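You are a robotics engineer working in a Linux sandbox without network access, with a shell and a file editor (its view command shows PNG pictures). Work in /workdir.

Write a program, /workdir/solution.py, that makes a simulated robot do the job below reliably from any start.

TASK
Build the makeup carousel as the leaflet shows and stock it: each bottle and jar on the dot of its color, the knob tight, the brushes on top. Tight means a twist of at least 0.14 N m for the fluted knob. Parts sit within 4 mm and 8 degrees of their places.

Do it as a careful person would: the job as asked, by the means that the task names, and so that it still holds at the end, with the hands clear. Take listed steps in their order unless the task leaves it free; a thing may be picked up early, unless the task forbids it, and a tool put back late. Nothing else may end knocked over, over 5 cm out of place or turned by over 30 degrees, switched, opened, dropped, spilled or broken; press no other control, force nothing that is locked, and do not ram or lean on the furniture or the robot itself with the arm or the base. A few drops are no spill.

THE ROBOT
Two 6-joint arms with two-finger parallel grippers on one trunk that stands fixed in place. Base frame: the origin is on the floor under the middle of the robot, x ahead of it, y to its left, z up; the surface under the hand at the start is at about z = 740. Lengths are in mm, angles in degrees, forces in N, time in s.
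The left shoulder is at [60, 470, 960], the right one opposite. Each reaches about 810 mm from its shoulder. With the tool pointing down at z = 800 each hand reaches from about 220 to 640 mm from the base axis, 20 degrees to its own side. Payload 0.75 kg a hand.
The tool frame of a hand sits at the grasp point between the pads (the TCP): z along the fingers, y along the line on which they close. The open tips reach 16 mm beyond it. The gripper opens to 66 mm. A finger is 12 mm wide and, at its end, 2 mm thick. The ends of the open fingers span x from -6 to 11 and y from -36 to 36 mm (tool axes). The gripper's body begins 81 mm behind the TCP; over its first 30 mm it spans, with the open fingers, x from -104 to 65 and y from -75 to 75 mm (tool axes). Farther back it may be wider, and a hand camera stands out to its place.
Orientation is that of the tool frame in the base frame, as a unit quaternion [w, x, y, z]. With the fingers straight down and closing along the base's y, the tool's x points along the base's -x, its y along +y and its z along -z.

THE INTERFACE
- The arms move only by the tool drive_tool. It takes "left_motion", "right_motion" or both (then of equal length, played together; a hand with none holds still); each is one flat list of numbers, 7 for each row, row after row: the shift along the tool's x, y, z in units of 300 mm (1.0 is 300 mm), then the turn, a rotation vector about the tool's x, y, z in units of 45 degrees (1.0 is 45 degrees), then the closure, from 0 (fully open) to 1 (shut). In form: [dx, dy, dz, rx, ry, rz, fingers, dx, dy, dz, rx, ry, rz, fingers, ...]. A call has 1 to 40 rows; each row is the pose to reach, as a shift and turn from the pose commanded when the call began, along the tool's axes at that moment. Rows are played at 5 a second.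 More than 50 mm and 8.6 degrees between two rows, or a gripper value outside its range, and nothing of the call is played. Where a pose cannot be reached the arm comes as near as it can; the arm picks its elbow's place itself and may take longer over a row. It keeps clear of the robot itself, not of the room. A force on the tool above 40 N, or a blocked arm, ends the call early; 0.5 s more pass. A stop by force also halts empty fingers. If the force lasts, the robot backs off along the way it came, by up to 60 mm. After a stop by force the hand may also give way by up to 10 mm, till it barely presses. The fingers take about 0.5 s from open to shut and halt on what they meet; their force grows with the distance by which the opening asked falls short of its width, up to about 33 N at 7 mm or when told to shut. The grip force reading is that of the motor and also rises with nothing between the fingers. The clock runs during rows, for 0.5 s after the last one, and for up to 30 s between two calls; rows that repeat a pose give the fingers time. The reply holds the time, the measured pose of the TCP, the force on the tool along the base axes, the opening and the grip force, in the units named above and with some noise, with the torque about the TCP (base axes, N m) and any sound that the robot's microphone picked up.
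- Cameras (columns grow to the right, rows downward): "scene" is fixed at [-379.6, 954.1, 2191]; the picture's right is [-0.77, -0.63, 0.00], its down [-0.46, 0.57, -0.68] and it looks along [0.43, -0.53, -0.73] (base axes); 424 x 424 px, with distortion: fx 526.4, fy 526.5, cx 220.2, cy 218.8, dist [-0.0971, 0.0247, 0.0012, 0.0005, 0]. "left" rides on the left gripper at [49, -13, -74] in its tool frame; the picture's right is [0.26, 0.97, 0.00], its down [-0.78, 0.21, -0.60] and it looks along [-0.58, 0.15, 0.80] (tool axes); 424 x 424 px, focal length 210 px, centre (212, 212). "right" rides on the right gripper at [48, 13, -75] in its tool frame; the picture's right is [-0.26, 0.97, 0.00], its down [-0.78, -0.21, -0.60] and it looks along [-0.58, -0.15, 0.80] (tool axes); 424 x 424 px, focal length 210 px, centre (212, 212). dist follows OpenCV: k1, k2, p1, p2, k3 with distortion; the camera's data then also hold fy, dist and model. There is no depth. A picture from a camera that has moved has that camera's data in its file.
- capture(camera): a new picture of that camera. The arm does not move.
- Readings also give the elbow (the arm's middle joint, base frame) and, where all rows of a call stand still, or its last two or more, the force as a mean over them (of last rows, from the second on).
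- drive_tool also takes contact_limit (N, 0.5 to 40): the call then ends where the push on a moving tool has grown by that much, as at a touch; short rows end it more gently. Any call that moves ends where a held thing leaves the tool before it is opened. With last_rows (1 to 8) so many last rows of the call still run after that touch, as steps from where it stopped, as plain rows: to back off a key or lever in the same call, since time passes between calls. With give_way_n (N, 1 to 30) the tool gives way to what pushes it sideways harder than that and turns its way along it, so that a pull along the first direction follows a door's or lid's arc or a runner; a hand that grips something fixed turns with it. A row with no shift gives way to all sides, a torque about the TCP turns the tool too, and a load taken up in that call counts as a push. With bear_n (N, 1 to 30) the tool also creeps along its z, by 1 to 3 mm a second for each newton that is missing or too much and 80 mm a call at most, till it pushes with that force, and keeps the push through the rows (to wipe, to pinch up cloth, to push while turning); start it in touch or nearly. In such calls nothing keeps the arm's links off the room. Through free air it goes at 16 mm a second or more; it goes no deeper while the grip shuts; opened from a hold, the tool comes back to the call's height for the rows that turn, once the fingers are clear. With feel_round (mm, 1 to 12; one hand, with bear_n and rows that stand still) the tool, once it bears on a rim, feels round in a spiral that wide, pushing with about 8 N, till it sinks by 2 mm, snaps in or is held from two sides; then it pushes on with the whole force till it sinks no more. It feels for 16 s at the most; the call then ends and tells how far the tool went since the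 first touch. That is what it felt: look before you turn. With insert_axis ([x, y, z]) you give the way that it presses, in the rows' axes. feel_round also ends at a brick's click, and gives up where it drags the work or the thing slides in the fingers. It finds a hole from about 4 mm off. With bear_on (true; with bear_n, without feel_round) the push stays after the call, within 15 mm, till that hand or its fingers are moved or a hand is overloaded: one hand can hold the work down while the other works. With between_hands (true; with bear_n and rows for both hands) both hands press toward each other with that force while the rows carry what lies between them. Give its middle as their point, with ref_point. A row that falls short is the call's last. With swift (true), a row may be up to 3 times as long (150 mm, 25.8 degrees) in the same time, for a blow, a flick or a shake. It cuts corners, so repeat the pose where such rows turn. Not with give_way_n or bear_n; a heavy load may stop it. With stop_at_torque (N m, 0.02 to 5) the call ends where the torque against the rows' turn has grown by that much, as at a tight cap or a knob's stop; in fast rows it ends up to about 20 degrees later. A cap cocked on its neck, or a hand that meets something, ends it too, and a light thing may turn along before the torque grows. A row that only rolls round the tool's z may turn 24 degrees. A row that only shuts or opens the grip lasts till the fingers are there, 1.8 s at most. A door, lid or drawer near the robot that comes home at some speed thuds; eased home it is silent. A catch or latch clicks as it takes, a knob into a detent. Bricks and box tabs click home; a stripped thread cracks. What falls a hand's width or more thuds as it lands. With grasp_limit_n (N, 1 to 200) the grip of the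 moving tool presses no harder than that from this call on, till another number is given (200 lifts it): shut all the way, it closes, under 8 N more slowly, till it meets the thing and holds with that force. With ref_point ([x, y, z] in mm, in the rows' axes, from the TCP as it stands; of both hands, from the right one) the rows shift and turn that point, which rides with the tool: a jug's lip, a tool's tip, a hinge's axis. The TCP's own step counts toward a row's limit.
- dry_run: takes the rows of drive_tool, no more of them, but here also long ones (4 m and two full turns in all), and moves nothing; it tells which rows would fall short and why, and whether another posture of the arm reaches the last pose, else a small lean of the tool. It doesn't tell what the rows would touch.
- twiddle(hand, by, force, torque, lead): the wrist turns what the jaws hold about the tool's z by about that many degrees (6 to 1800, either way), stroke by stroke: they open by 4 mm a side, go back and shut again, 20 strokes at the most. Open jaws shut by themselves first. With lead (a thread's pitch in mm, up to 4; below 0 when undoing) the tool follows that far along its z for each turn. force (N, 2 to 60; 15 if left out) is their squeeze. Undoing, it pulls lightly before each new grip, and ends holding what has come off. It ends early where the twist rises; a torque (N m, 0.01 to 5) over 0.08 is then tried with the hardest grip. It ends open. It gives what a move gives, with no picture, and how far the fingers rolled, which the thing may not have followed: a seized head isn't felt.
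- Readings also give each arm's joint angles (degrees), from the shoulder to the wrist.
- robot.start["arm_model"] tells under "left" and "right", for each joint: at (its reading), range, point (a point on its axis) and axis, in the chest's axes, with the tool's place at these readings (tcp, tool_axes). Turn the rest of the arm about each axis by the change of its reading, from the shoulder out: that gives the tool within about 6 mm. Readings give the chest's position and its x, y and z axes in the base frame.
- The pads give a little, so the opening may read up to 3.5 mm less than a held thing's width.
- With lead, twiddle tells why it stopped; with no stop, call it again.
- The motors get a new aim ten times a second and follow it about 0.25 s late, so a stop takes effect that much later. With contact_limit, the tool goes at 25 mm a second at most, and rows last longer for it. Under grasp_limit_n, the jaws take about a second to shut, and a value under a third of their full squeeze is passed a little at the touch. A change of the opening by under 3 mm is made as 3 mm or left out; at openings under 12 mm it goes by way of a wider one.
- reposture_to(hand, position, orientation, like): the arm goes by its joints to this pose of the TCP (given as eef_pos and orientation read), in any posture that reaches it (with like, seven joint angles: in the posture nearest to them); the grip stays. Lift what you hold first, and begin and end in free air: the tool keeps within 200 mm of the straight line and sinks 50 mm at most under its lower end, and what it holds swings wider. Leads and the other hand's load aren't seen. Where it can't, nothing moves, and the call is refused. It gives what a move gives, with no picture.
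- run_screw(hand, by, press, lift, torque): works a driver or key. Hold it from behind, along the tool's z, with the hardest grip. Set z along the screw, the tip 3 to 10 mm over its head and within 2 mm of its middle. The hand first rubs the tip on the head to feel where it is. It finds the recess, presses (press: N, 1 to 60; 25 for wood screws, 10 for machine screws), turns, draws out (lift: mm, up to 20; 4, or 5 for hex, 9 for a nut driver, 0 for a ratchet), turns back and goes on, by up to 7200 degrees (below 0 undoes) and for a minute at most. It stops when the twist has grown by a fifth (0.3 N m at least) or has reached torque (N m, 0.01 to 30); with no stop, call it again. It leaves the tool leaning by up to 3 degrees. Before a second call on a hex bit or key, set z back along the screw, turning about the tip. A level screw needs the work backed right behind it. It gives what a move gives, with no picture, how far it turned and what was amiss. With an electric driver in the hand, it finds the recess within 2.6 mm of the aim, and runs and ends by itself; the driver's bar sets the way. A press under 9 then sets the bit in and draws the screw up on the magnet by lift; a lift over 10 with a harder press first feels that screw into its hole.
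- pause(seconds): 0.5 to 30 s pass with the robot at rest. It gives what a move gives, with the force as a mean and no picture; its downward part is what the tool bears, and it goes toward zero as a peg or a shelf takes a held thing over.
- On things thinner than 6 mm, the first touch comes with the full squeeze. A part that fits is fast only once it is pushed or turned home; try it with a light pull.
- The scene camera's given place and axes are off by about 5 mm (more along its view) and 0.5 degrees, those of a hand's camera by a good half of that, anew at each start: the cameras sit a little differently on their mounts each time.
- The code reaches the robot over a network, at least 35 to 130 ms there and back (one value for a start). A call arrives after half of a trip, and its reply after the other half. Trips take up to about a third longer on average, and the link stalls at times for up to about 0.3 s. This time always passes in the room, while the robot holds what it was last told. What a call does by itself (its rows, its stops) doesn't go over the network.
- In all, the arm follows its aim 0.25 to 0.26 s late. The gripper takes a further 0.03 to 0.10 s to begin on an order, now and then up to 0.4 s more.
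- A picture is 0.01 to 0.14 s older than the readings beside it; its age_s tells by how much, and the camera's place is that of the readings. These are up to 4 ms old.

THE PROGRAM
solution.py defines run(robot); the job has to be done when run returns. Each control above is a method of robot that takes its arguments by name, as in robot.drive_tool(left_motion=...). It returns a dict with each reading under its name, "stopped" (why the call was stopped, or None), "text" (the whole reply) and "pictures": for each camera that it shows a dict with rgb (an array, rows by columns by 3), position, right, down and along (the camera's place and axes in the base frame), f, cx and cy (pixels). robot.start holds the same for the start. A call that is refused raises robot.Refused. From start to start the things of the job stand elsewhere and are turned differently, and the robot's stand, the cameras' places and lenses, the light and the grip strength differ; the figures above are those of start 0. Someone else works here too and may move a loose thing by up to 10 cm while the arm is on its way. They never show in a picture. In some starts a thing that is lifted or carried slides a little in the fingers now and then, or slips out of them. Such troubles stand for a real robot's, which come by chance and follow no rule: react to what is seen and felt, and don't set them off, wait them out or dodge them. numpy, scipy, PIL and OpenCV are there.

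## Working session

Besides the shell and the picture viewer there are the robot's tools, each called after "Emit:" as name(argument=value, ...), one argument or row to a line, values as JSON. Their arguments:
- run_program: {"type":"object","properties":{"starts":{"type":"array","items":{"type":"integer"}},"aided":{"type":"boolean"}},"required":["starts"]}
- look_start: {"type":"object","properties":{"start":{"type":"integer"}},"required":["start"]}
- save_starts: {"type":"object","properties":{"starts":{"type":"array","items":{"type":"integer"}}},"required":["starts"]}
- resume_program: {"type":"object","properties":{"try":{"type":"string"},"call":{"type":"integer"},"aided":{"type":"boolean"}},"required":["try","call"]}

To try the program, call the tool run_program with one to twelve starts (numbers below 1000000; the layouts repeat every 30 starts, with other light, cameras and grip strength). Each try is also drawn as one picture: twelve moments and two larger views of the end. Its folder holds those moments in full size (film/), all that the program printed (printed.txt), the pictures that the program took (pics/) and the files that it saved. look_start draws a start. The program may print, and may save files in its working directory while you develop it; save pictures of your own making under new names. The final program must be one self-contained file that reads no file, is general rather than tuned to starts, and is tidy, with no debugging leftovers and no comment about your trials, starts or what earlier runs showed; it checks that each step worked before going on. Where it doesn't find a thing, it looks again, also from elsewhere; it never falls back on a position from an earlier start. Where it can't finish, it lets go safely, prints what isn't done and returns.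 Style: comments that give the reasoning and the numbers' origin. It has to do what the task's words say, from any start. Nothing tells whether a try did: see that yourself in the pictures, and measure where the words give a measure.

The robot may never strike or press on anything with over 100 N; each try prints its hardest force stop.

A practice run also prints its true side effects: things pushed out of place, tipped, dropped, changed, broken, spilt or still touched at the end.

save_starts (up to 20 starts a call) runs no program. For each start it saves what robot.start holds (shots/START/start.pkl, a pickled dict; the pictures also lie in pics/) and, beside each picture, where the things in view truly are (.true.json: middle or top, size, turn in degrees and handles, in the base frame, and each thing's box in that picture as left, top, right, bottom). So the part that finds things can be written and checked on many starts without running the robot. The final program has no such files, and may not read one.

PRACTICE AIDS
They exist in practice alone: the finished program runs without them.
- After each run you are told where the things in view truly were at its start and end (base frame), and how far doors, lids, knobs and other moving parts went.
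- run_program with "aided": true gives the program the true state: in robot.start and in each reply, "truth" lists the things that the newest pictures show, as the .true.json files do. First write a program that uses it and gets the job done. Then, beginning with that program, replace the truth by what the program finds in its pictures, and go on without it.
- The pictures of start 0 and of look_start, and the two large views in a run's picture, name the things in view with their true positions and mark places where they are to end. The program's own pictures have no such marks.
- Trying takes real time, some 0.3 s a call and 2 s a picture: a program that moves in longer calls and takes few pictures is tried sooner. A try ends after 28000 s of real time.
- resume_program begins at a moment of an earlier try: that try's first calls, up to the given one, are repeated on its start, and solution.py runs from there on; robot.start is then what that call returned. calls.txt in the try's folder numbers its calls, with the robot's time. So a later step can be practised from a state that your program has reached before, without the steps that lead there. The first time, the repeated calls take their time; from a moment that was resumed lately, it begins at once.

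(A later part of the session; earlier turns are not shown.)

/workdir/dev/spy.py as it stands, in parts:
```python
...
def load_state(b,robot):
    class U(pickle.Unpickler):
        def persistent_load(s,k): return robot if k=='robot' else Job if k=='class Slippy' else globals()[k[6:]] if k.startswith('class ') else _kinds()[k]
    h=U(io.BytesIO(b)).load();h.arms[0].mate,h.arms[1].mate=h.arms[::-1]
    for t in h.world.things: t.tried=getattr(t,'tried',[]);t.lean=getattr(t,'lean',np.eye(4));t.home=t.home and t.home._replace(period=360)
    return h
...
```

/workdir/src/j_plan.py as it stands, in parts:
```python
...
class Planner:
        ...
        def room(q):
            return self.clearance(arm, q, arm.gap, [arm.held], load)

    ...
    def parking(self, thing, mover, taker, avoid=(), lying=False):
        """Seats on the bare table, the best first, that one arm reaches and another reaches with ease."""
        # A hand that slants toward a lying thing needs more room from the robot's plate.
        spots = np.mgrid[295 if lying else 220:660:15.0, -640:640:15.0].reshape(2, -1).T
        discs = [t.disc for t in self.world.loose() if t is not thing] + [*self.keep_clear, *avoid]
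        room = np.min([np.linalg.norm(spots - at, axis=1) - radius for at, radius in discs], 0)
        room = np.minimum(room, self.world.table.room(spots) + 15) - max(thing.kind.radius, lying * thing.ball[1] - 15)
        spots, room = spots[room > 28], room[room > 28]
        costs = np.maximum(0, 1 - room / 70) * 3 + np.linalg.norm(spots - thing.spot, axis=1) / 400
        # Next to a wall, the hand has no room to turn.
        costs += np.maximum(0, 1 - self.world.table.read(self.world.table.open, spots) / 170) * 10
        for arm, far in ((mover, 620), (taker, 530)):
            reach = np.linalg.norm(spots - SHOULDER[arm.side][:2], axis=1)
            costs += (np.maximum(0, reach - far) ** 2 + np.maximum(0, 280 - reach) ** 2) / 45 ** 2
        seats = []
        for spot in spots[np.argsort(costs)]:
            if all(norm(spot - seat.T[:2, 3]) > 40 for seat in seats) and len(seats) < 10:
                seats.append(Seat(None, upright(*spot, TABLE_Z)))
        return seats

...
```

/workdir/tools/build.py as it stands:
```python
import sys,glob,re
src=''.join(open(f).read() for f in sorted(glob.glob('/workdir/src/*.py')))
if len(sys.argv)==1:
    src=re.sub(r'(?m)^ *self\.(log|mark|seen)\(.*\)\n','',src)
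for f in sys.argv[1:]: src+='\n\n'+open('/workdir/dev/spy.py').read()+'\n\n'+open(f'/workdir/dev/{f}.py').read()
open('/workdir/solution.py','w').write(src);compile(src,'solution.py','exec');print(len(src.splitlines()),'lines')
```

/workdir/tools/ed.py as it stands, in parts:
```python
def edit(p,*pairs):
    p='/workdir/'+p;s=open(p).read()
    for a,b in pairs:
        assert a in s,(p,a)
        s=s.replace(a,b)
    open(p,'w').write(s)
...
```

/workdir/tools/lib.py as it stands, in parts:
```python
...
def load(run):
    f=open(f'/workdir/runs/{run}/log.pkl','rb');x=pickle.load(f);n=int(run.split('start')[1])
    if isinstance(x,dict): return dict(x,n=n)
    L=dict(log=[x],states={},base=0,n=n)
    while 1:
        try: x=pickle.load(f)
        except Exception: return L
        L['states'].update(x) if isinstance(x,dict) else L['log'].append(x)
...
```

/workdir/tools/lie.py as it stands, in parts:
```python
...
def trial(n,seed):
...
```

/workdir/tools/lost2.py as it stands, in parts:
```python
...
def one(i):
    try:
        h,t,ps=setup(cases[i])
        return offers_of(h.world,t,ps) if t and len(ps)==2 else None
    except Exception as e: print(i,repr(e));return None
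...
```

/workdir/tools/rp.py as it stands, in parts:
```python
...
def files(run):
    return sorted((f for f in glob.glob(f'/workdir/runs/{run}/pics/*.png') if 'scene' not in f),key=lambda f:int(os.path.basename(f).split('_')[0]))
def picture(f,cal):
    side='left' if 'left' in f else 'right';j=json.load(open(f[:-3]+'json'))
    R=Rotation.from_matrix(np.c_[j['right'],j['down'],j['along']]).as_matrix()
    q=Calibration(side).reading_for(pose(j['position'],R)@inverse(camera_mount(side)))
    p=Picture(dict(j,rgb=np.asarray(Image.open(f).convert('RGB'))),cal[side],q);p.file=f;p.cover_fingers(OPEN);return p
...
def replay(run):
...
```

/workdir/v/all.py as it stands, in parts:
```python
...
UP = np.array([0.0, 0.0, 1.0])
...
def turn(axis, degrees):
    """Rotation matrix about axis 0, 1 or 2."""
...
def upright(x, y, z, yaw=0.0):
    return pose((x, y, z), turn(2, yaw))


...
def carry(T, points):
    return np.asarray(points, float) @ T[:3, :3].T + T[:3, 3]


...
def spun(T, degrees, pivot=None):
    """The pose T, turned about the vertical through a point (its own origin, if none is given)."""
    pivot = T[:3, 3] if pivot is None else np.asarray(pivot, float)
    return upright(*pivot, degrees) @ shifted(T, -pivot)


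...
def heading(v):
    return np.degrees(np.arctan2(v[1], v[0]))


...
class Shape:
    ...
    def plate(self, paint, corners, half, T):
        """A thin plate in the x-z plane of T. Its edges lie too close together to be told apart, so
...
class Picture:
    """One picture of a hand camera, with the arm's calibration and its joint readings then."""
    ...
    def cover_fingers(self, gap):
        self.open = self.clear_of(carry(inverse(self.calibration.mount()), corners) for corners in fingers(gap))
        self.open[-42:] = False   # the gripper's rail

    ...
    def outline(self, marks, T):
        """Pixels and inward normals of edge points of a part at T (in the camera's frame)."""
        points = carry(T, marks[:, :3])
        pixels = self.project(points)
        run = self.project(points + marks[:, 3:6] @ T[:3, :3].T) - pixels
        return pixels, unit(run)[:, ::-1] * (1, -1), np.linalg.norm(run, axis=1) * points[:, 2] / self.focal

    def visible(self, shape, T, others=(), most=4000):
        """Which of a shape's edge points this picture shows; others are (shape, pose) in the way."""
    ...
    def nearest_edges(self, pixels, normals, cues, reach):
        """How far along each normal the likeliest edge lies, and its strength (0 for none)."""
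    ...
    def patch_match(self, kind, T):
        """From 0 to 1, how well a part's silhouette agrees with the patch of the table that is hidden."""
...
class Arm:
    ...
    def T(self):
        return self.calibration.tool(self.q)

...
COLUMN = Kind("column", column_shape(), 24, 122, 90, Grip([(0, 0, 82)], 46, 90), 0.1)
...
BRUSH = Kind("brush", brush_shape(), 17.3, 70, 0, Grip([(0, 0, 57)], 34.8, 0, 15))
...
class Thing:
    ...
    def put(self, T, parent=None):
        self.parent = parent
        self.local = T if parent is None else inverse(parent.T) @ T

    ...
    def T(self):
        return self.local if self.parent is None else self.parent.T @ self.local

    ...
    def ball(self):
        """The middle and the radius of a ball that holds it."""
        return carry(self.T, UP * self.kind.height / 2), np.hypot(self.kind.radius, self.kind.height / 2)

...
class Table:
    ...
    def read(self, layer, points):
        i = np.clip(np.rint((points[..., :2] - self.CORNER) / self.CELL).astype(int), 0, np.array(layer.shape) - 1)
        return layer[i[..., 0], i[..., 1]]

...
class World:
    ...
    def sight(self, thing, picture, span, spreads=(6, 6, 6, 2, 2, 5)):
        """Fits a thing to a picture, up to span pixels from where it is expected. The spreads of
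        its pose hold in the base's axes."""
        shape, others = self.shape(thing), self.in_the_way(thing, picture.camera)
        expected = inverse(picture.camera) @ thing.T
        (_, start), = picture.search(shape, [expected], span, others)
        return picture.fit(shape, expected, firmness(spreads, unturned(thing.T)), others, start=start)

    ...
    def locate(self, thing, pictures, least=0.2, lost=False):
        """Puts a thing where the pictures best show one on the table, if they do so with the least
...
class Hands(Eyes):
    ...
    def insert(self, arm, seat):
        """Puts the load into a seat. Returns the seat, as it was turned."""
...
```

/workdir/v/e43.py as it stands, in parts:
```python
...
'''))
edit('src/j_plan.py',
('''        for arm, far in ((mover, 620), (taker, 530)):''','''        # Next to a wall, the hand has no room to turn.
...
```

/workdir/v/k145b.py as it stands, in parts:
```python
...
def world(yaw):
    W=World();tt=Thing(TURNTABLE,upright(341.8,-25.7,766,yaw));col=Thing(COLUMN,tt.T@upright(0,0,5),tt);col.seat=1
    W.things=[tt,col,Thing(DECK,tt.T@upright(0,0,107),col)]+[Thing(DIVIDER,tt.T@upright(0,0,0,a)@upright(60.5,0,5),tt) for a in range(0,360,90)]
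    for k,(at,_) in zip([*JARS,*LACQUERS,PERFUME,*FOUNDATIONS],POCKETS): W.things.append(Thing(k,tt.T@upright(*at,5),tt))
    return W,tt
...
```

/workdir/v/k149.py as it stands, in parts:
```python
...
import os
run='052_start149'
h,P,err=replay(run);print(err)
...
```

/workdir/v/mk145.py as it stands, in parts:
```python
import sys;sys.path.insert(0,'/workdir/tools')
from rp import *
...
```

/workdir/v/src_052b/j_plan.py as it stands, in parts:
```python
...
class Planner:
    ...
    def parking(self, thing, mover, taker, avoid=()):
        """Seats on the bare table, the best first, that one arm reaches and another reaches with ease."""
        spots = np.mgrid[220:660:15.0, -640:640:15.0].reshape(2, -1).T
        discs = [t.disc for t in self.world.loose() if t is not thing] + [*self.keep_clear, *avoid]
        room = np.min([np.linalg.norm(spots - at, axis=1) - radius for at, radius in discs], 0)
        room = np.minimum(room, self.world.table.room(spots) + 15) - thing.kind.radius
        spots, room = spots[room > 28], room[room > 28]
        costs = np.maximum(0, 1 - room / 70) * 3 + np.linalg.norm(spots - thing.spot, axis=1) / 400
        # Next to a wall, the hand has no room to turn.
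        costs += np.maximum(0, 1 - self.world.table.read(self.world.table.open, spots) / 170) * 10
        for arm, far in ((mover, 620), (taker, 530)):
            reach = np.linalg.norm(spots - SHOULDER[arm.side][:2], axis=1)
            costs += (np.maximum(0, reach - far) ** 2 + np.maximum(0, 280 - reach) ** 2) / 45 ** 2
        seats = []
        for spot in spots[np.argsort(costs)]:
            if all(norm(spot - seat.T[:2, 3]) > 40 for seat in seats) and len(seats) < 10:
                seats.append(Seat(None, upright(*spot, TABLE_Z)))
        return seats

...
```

View /workdir/v/a.png

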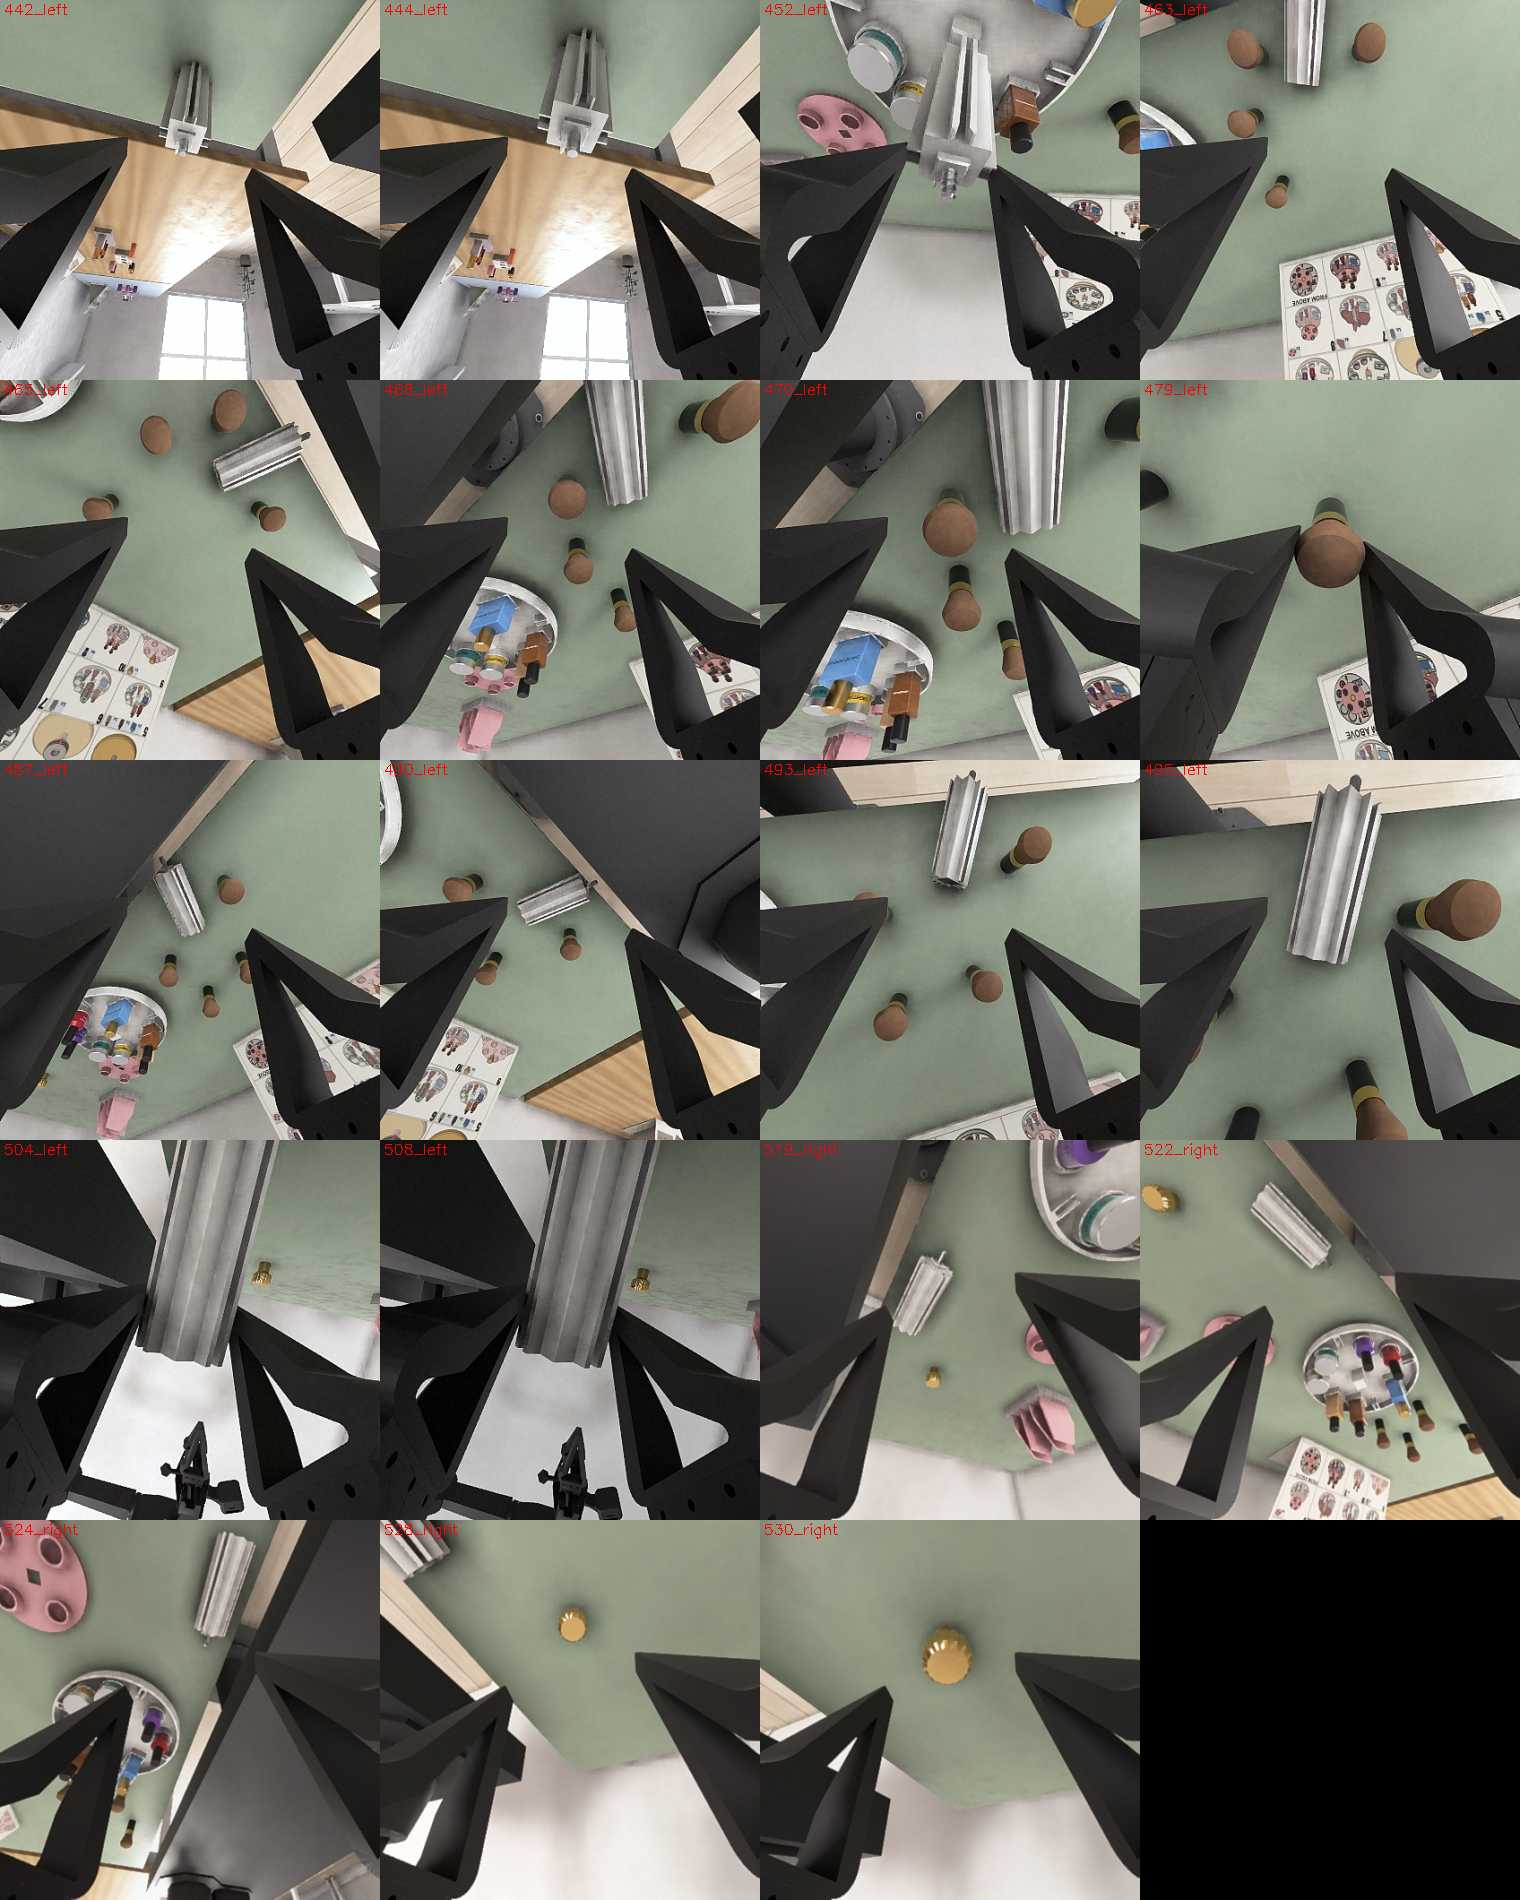

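```bash
cd /workdir && cat tools/lost3.py | head -60; sed -n 1,40p tools/lost.py
```

```text
from lost2 import *
R=pickle.load(open('/workdir/v/lost2.pkl','rb'))
old=lambda o:o[0]*o[1]**2*o[2]*o[4]
K=float(sys.argv[1])
new=lambda o:old(o)*o[3]**K
ims=[];nd=0
for i,(c,r) in enumerate(zip(cases,R)):
    r=[o for o in r or [] if o[0]*o[1]**2>=.3]
    if not r: print(i,c[0],c[1],c[2],'none');continue
    a,b=max(r,key=old),max(r,key=new)
    diff=a[5][:3,2]@b[5][:3,2]<.85 or norm(a[5][:3,3]-b[5][:3,3])>12
    rivals=[o for o in r if o[5][:3,2]@b[5][:3,2]<.7]
    ro=max([old(o) for o in rivals],default=0)/old(b);rn=max([new(o) for o in rivals],default=0)/new(b)
    if diff or rn>.75:
        print(i,c[0],c[1],c[2],'DIFF' if diff else '',np.round(a[:5],2),round(lean_of(a[5])),np.round(b[:5],2),round(lean_of(b[5])),'rival old %.2f new %.2f'%(ro,rn))
        h,t,ps=setup(c)
        for o in (a,b):
            t.put(o[5]);f=h.world.sight(t,ps[0],4);ims.append(draw(ps[0],[(t.kind.shape,f.T)],210));cv2.putText(ims[-1],str(i),(3,14),0,.5,(0,0,255),1)
ims+=[ims[0]*0]*(-len(ims)%8)
cv2.imwrite('/workdir/v/a.png',np.vstack([np.hstack(ims[i:i+8]) for i in range(0,len(ims),8)]))
"""collects (state, thing, two pictures) of every search for a lost thing that can topple"""
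from lib import *
import re,os
cases=[]
for r in sorted(glob.glob('/workdir/runs/0[34][0-9]_start*/log.txt')):
    run=r.split('/')[-2]
    if run<'040' : continue
    says=[(int(l.split()[0]),l) for l in open(r) if re.match(r'\d+ SAY Try',l)]
    says=[(n,re.search(r'with the (.*?):',l).group(1),l.strip()) for n,l in says]
    says=[s for s in says if any(k.name==s[1] for k in TOPPLED) and re.search('slipped|missed|not where',s[2])]
    if not says: continue
    L=load(run)
    for n,name,l in says:
        st=[(k,v) for k,v in L['states'].items() if k.startswith('trouble') and 0<=v[0]-n<=2]
        if not st: continue
        last=L['log'][0][2];P=[];tr=None
        for i,(c,kw,rep) in enumerate(L['log']):
            if c=='capture' and kw['camera']!='scene':
                if i>n and len(P)<2: s=kw['camera'];P.append((s,rep['pictures'][s],read_joints(s,last),last[s+'_finger_gap']));tr=rep.get('truth')
            elif 'time' in rep and 'left_eef_pos' in rep: last=rep
        cases.append((run,n,name,st[0][1][1],P,tr))
print(len(cases),collections.Counter(c[2] for c in cases))
pickle.dump(cases,open('/workdir/v/lost.pkl','wb'))
```

```bash
cd /workdir && sed -n 1,22p tools/lost2.py; cat > v/tip.py <<'E'
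import sys;sys.path.insert(0,'/workdir/tools')
from rp import *
def tip_match(self,kind,T):
    marks,seen=self.visible(kind.shape,T)
    marks=marks[seen&(marks[:,2]>0.85*kind.height)]
    if len(marks)<3: return .5
    pixels,normals,_=self.outline(marks,T)
    return np.mean(self.nearest_edges(pixels,normals,marks[:,6:],1.5)[1]>0)
def ends(W,t,ps,tag):
    W.locate(t,ps,.3,lost=True);T0=t.T
    if not t.lies: print(tag,'stands');return
    out=[]
    for flip in (0,1):
        c=carry(T0,UP*51);T=spun(T0,180*flip,c);best=[]
        for roll in (0,34,56):
            t.put(T@upright(0,0,0,roll if flip else 0));fs=[W.sight(t,p,4) for p in ps]
            best.append((np.mean([f.match for f in fs]),np.mean([p.patch_match(t.kind,f.T) for p,f in zip(ps,fs)]),np.mean([tip_match(p,t.kind,f.T) for p,f in zip(ps,fs)])))
        out.append(np.round(max(best),2))
    print(tag,T0[:2,3].round(),round(heading(T0[:2,2])),*out,flush=True)
h,P,err=replay('052_start149');cal={a.side:a.calibration for a in h.arms};W=h.world
F={int(os.path.basename(f).split('_')[0]):f for f in files('052_start149')}
col=W.one(COLUMN);W.things=[t for t in W.things if t.kind in(BRUSH,COLUMN)]
for ks,at in (((463,465),(220,440)),((487,490),(220,440)),((487,490,493),(220,440)),((519,522),(235,-290)),((522,524),(235,-290))):
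    col.put(upright(*at,740));ends(W,col,[picture(F[k],cal) for k in ks],str(ks))
for run,n,name,st,P,tr in pickle.load(open('v/lost.pkl','rb')):
    if name!='column' or len(P)<2: continue
    h=load_state(st,None);cal={a.side:a.calibration for a in h.arms};ps=[]
    for s,d,q,gap in P: p=Picture(d,cal[s],q);p.cover_fingers(gap);ps.append(p)
    t=h.world.one(COLUMN);t.put(upright(*t.spot,740));ends(h.world,t,ps,run+' %d'%n)
E
timeout 550 python3 v/tip.py
```

```text
from lib import *
from multiprocessing import Pool
cases=pickle.load(open('/workdir/v/lost.pkl','rb'))
def offers_of(self,thing,pictures,least=.1):
    kind, before, offers = thing.kind, thing.T, []
    others = [t for t in self.things if thing not in (t, t.parent)]
    taken = [(t.disc[0], t.kind.radius) for t in others if t.T[2, 3] < TABLE_Z + 30]
    pictures = [p.without(others) for p in pictures]
    for finder, rests in [(kind, [np.eye(4)])] + TOPPLED.get(kind, []):
        turns = np.arange(0, max(kind.period, 1) if finder is kind else 90, min(6, 300 / kind.radius))
        spots = [(score, spot) for score, spot in finder.likely_spots(pictures, taken, 5, before[:2, 3]) if self.table.room(spot) > 12]
        for (score, spot), rest in itertools.product(spots, rests):
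            if score > max(0.25, 0.6 * spots[0][0]):
                thing.put(upright(*spot, TABLE_Z) @ rest)
                views = self.best_views(thing, pictures)[:3]
                self.find_turn(thing, views[:2], turns, finder.doubt, (*spot, 0))
                fits = [self.sight(thing, p, finder.doubt) for p in views]
                match=np.mean([fit.match for fit in fits] or [0])
                if score*match**2 < least: continue
                thing.slide(views[0].camera @ fits[0].T)
                paint= np.mean([p.paint_match(kind.shape, f.T, kind.height) for p, f in zip(views, fits)])
                patch= np.mean([p.patch_match(kind.shape, f.T, kind.height) for p, f in zip(views, fits)])
(463, 465) [302. 255.] 157 [0.89 0.47 0.75] [0.79 0.51 0.64]
(487, 490) [200. 297.] -23 [0.9  0.46 0.77] [0.76 0.41 0.99]
(487, 490, 493) [201. 297.] -22 [0.88 0.46 0.74] [0.78 0.4  1.  ]
(519, 522) [ 237. -342.] 90 [0.82 0.42 0.95] [0.85 0.44 0.56]
(522, 524) [ 234. -344.] 91 [0.92 0.45 0.98] [0.76 0.41 0.57]
040_start72 105 stands
040_start75 671 stands
040_start77 289 [250. 175.] 0 [0.95 0.34 1.  ] [0.9  0.36 0.73]
040_start89 410 stands
041_start72 100 [247. -26.] -29 [0.87 0.76 0.75] [0.79 0.74 0.73]
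041_start75 710 stands
041_start77 621 stands
041_start89 422 stands
041_start98 500 stands
042_start36 229 [216.  75.] 42 [0.88 0.45 0.86] [0.75 0.36 0.76]
042_start43 1051 stands
042_start52 881 stands
043_start103 429 stands
046_start113 480 stands
```

```bash
cd /workdir && python3 - <<'E'
import sys;sys.path.insert(0,'tools')
from ed import *
edit('src/j_plan.py',
('''        # A hand that slants toward a lying thing needs more room from the robot's plate.
        spots = np.mgrid[295 if lying else 220:660:15.0, -640:640:15.0].reshape(2, -1).T
''','''        spots = np.mgrid[220:660:15.0, -640:640:15.0].reshape(2, -1).T
'''),
('''        room = np.minimum(room, self.world.table.room(spots) + 15) - max(thing.kind.radius, lying * thing.ball[1] - 15)
''','''        room = np.minimum(room, self.world.table.room(spots) + 15) - max(thing.kind.radius, lying * thing.ball[1] - 22)
'''),
('''        # Next to a wall, the hand has no room to turn.
        costs += np.maximum(0, 1 - self.world.table.read(self.world.table.open, spots) / 170) * 10
''','''        # Next to a wall, the hand has no room to turn. Next to the robot, it cannot slant toward a lying thing.
        costs += np.maximum(0, 1 - self.world.table.read(self.world.table.open, spots) / 170) * 10
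        costs += lying * np.maximum(0, 295 - spots[:, 0]) / 10
'''))
E
cd tools; cat > lie1.py <<'E'
from lie import *
for n,seed in eval(sys.argv[1]): print(trial(n,seed),flush=True)
E
python3 lie1.py "[(17,0),(4,3)]" 2>&1 | cut -c1-600
```

```text
(False, (17, 0, 'column', array([230., 233.]), 146, 340), ['>fou:l0', '>kno:l0', '>bru:l1', '>fou:l0', '>fou:l0', '>fou:l0', '>fou:l0'], ['there was no way to move the column.'], ['stow'])
(True, (4, 3, 'tan foundation', array([ 229., -513.]), -69, 155), ['>fou:r7', '>fou:r2'], [], [])
```

```bash
cd /workdir && python3 tools/build.py && awk 'length>120' solution.py; python3 -m pyflakes solution.py 2>&1 | head; cd tools; sed -i 's/^World.dot_colours.*/Dry.pockets_=None\nWorld.dot_colour=lambda s,at,p:np.array(PAINTS[dict(zip([a for a,_ in POCKETS],"yellow teal purple red blue tan brown".split()))[at]])/' dry.py; python3 dry.py 3 11 | cut -c1-400
```

```text
2726 lines
python3.13: No module named pyflakes
3 [573, 522] >jar:r0 >jar:r0 >fou:r0 rin:r2 tur:l0 jar:r1 jar:r1 lac:r0 lac:r0 per:r0 fou:r0 fou:r0 col:l1 div:r3 [282 0.80] div:r3 [281 0.80] div:r1 [283 0.79] div:r0 [282 0.80] dec:r0 kno:r0 bru:l0 bru:l0 bru:l0 bru:l0 3301 31  
11 [532, 532] >bru:l0 >rin:l1 >kno:r0 rin:l2 tur:l0 jar:r0 jar:l2 lac:r0 lac:r0 per:r0 fou:r0 fou:l0 col:l0 div:r3 [282 0.80] div:r3 [282 0.80] div:r1 [281 0.80] div:r1 [230 0.93] dec:r0 kno:r0 bru:l0 bru:l0 bru:l0 bru:l0 3166 27  
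```

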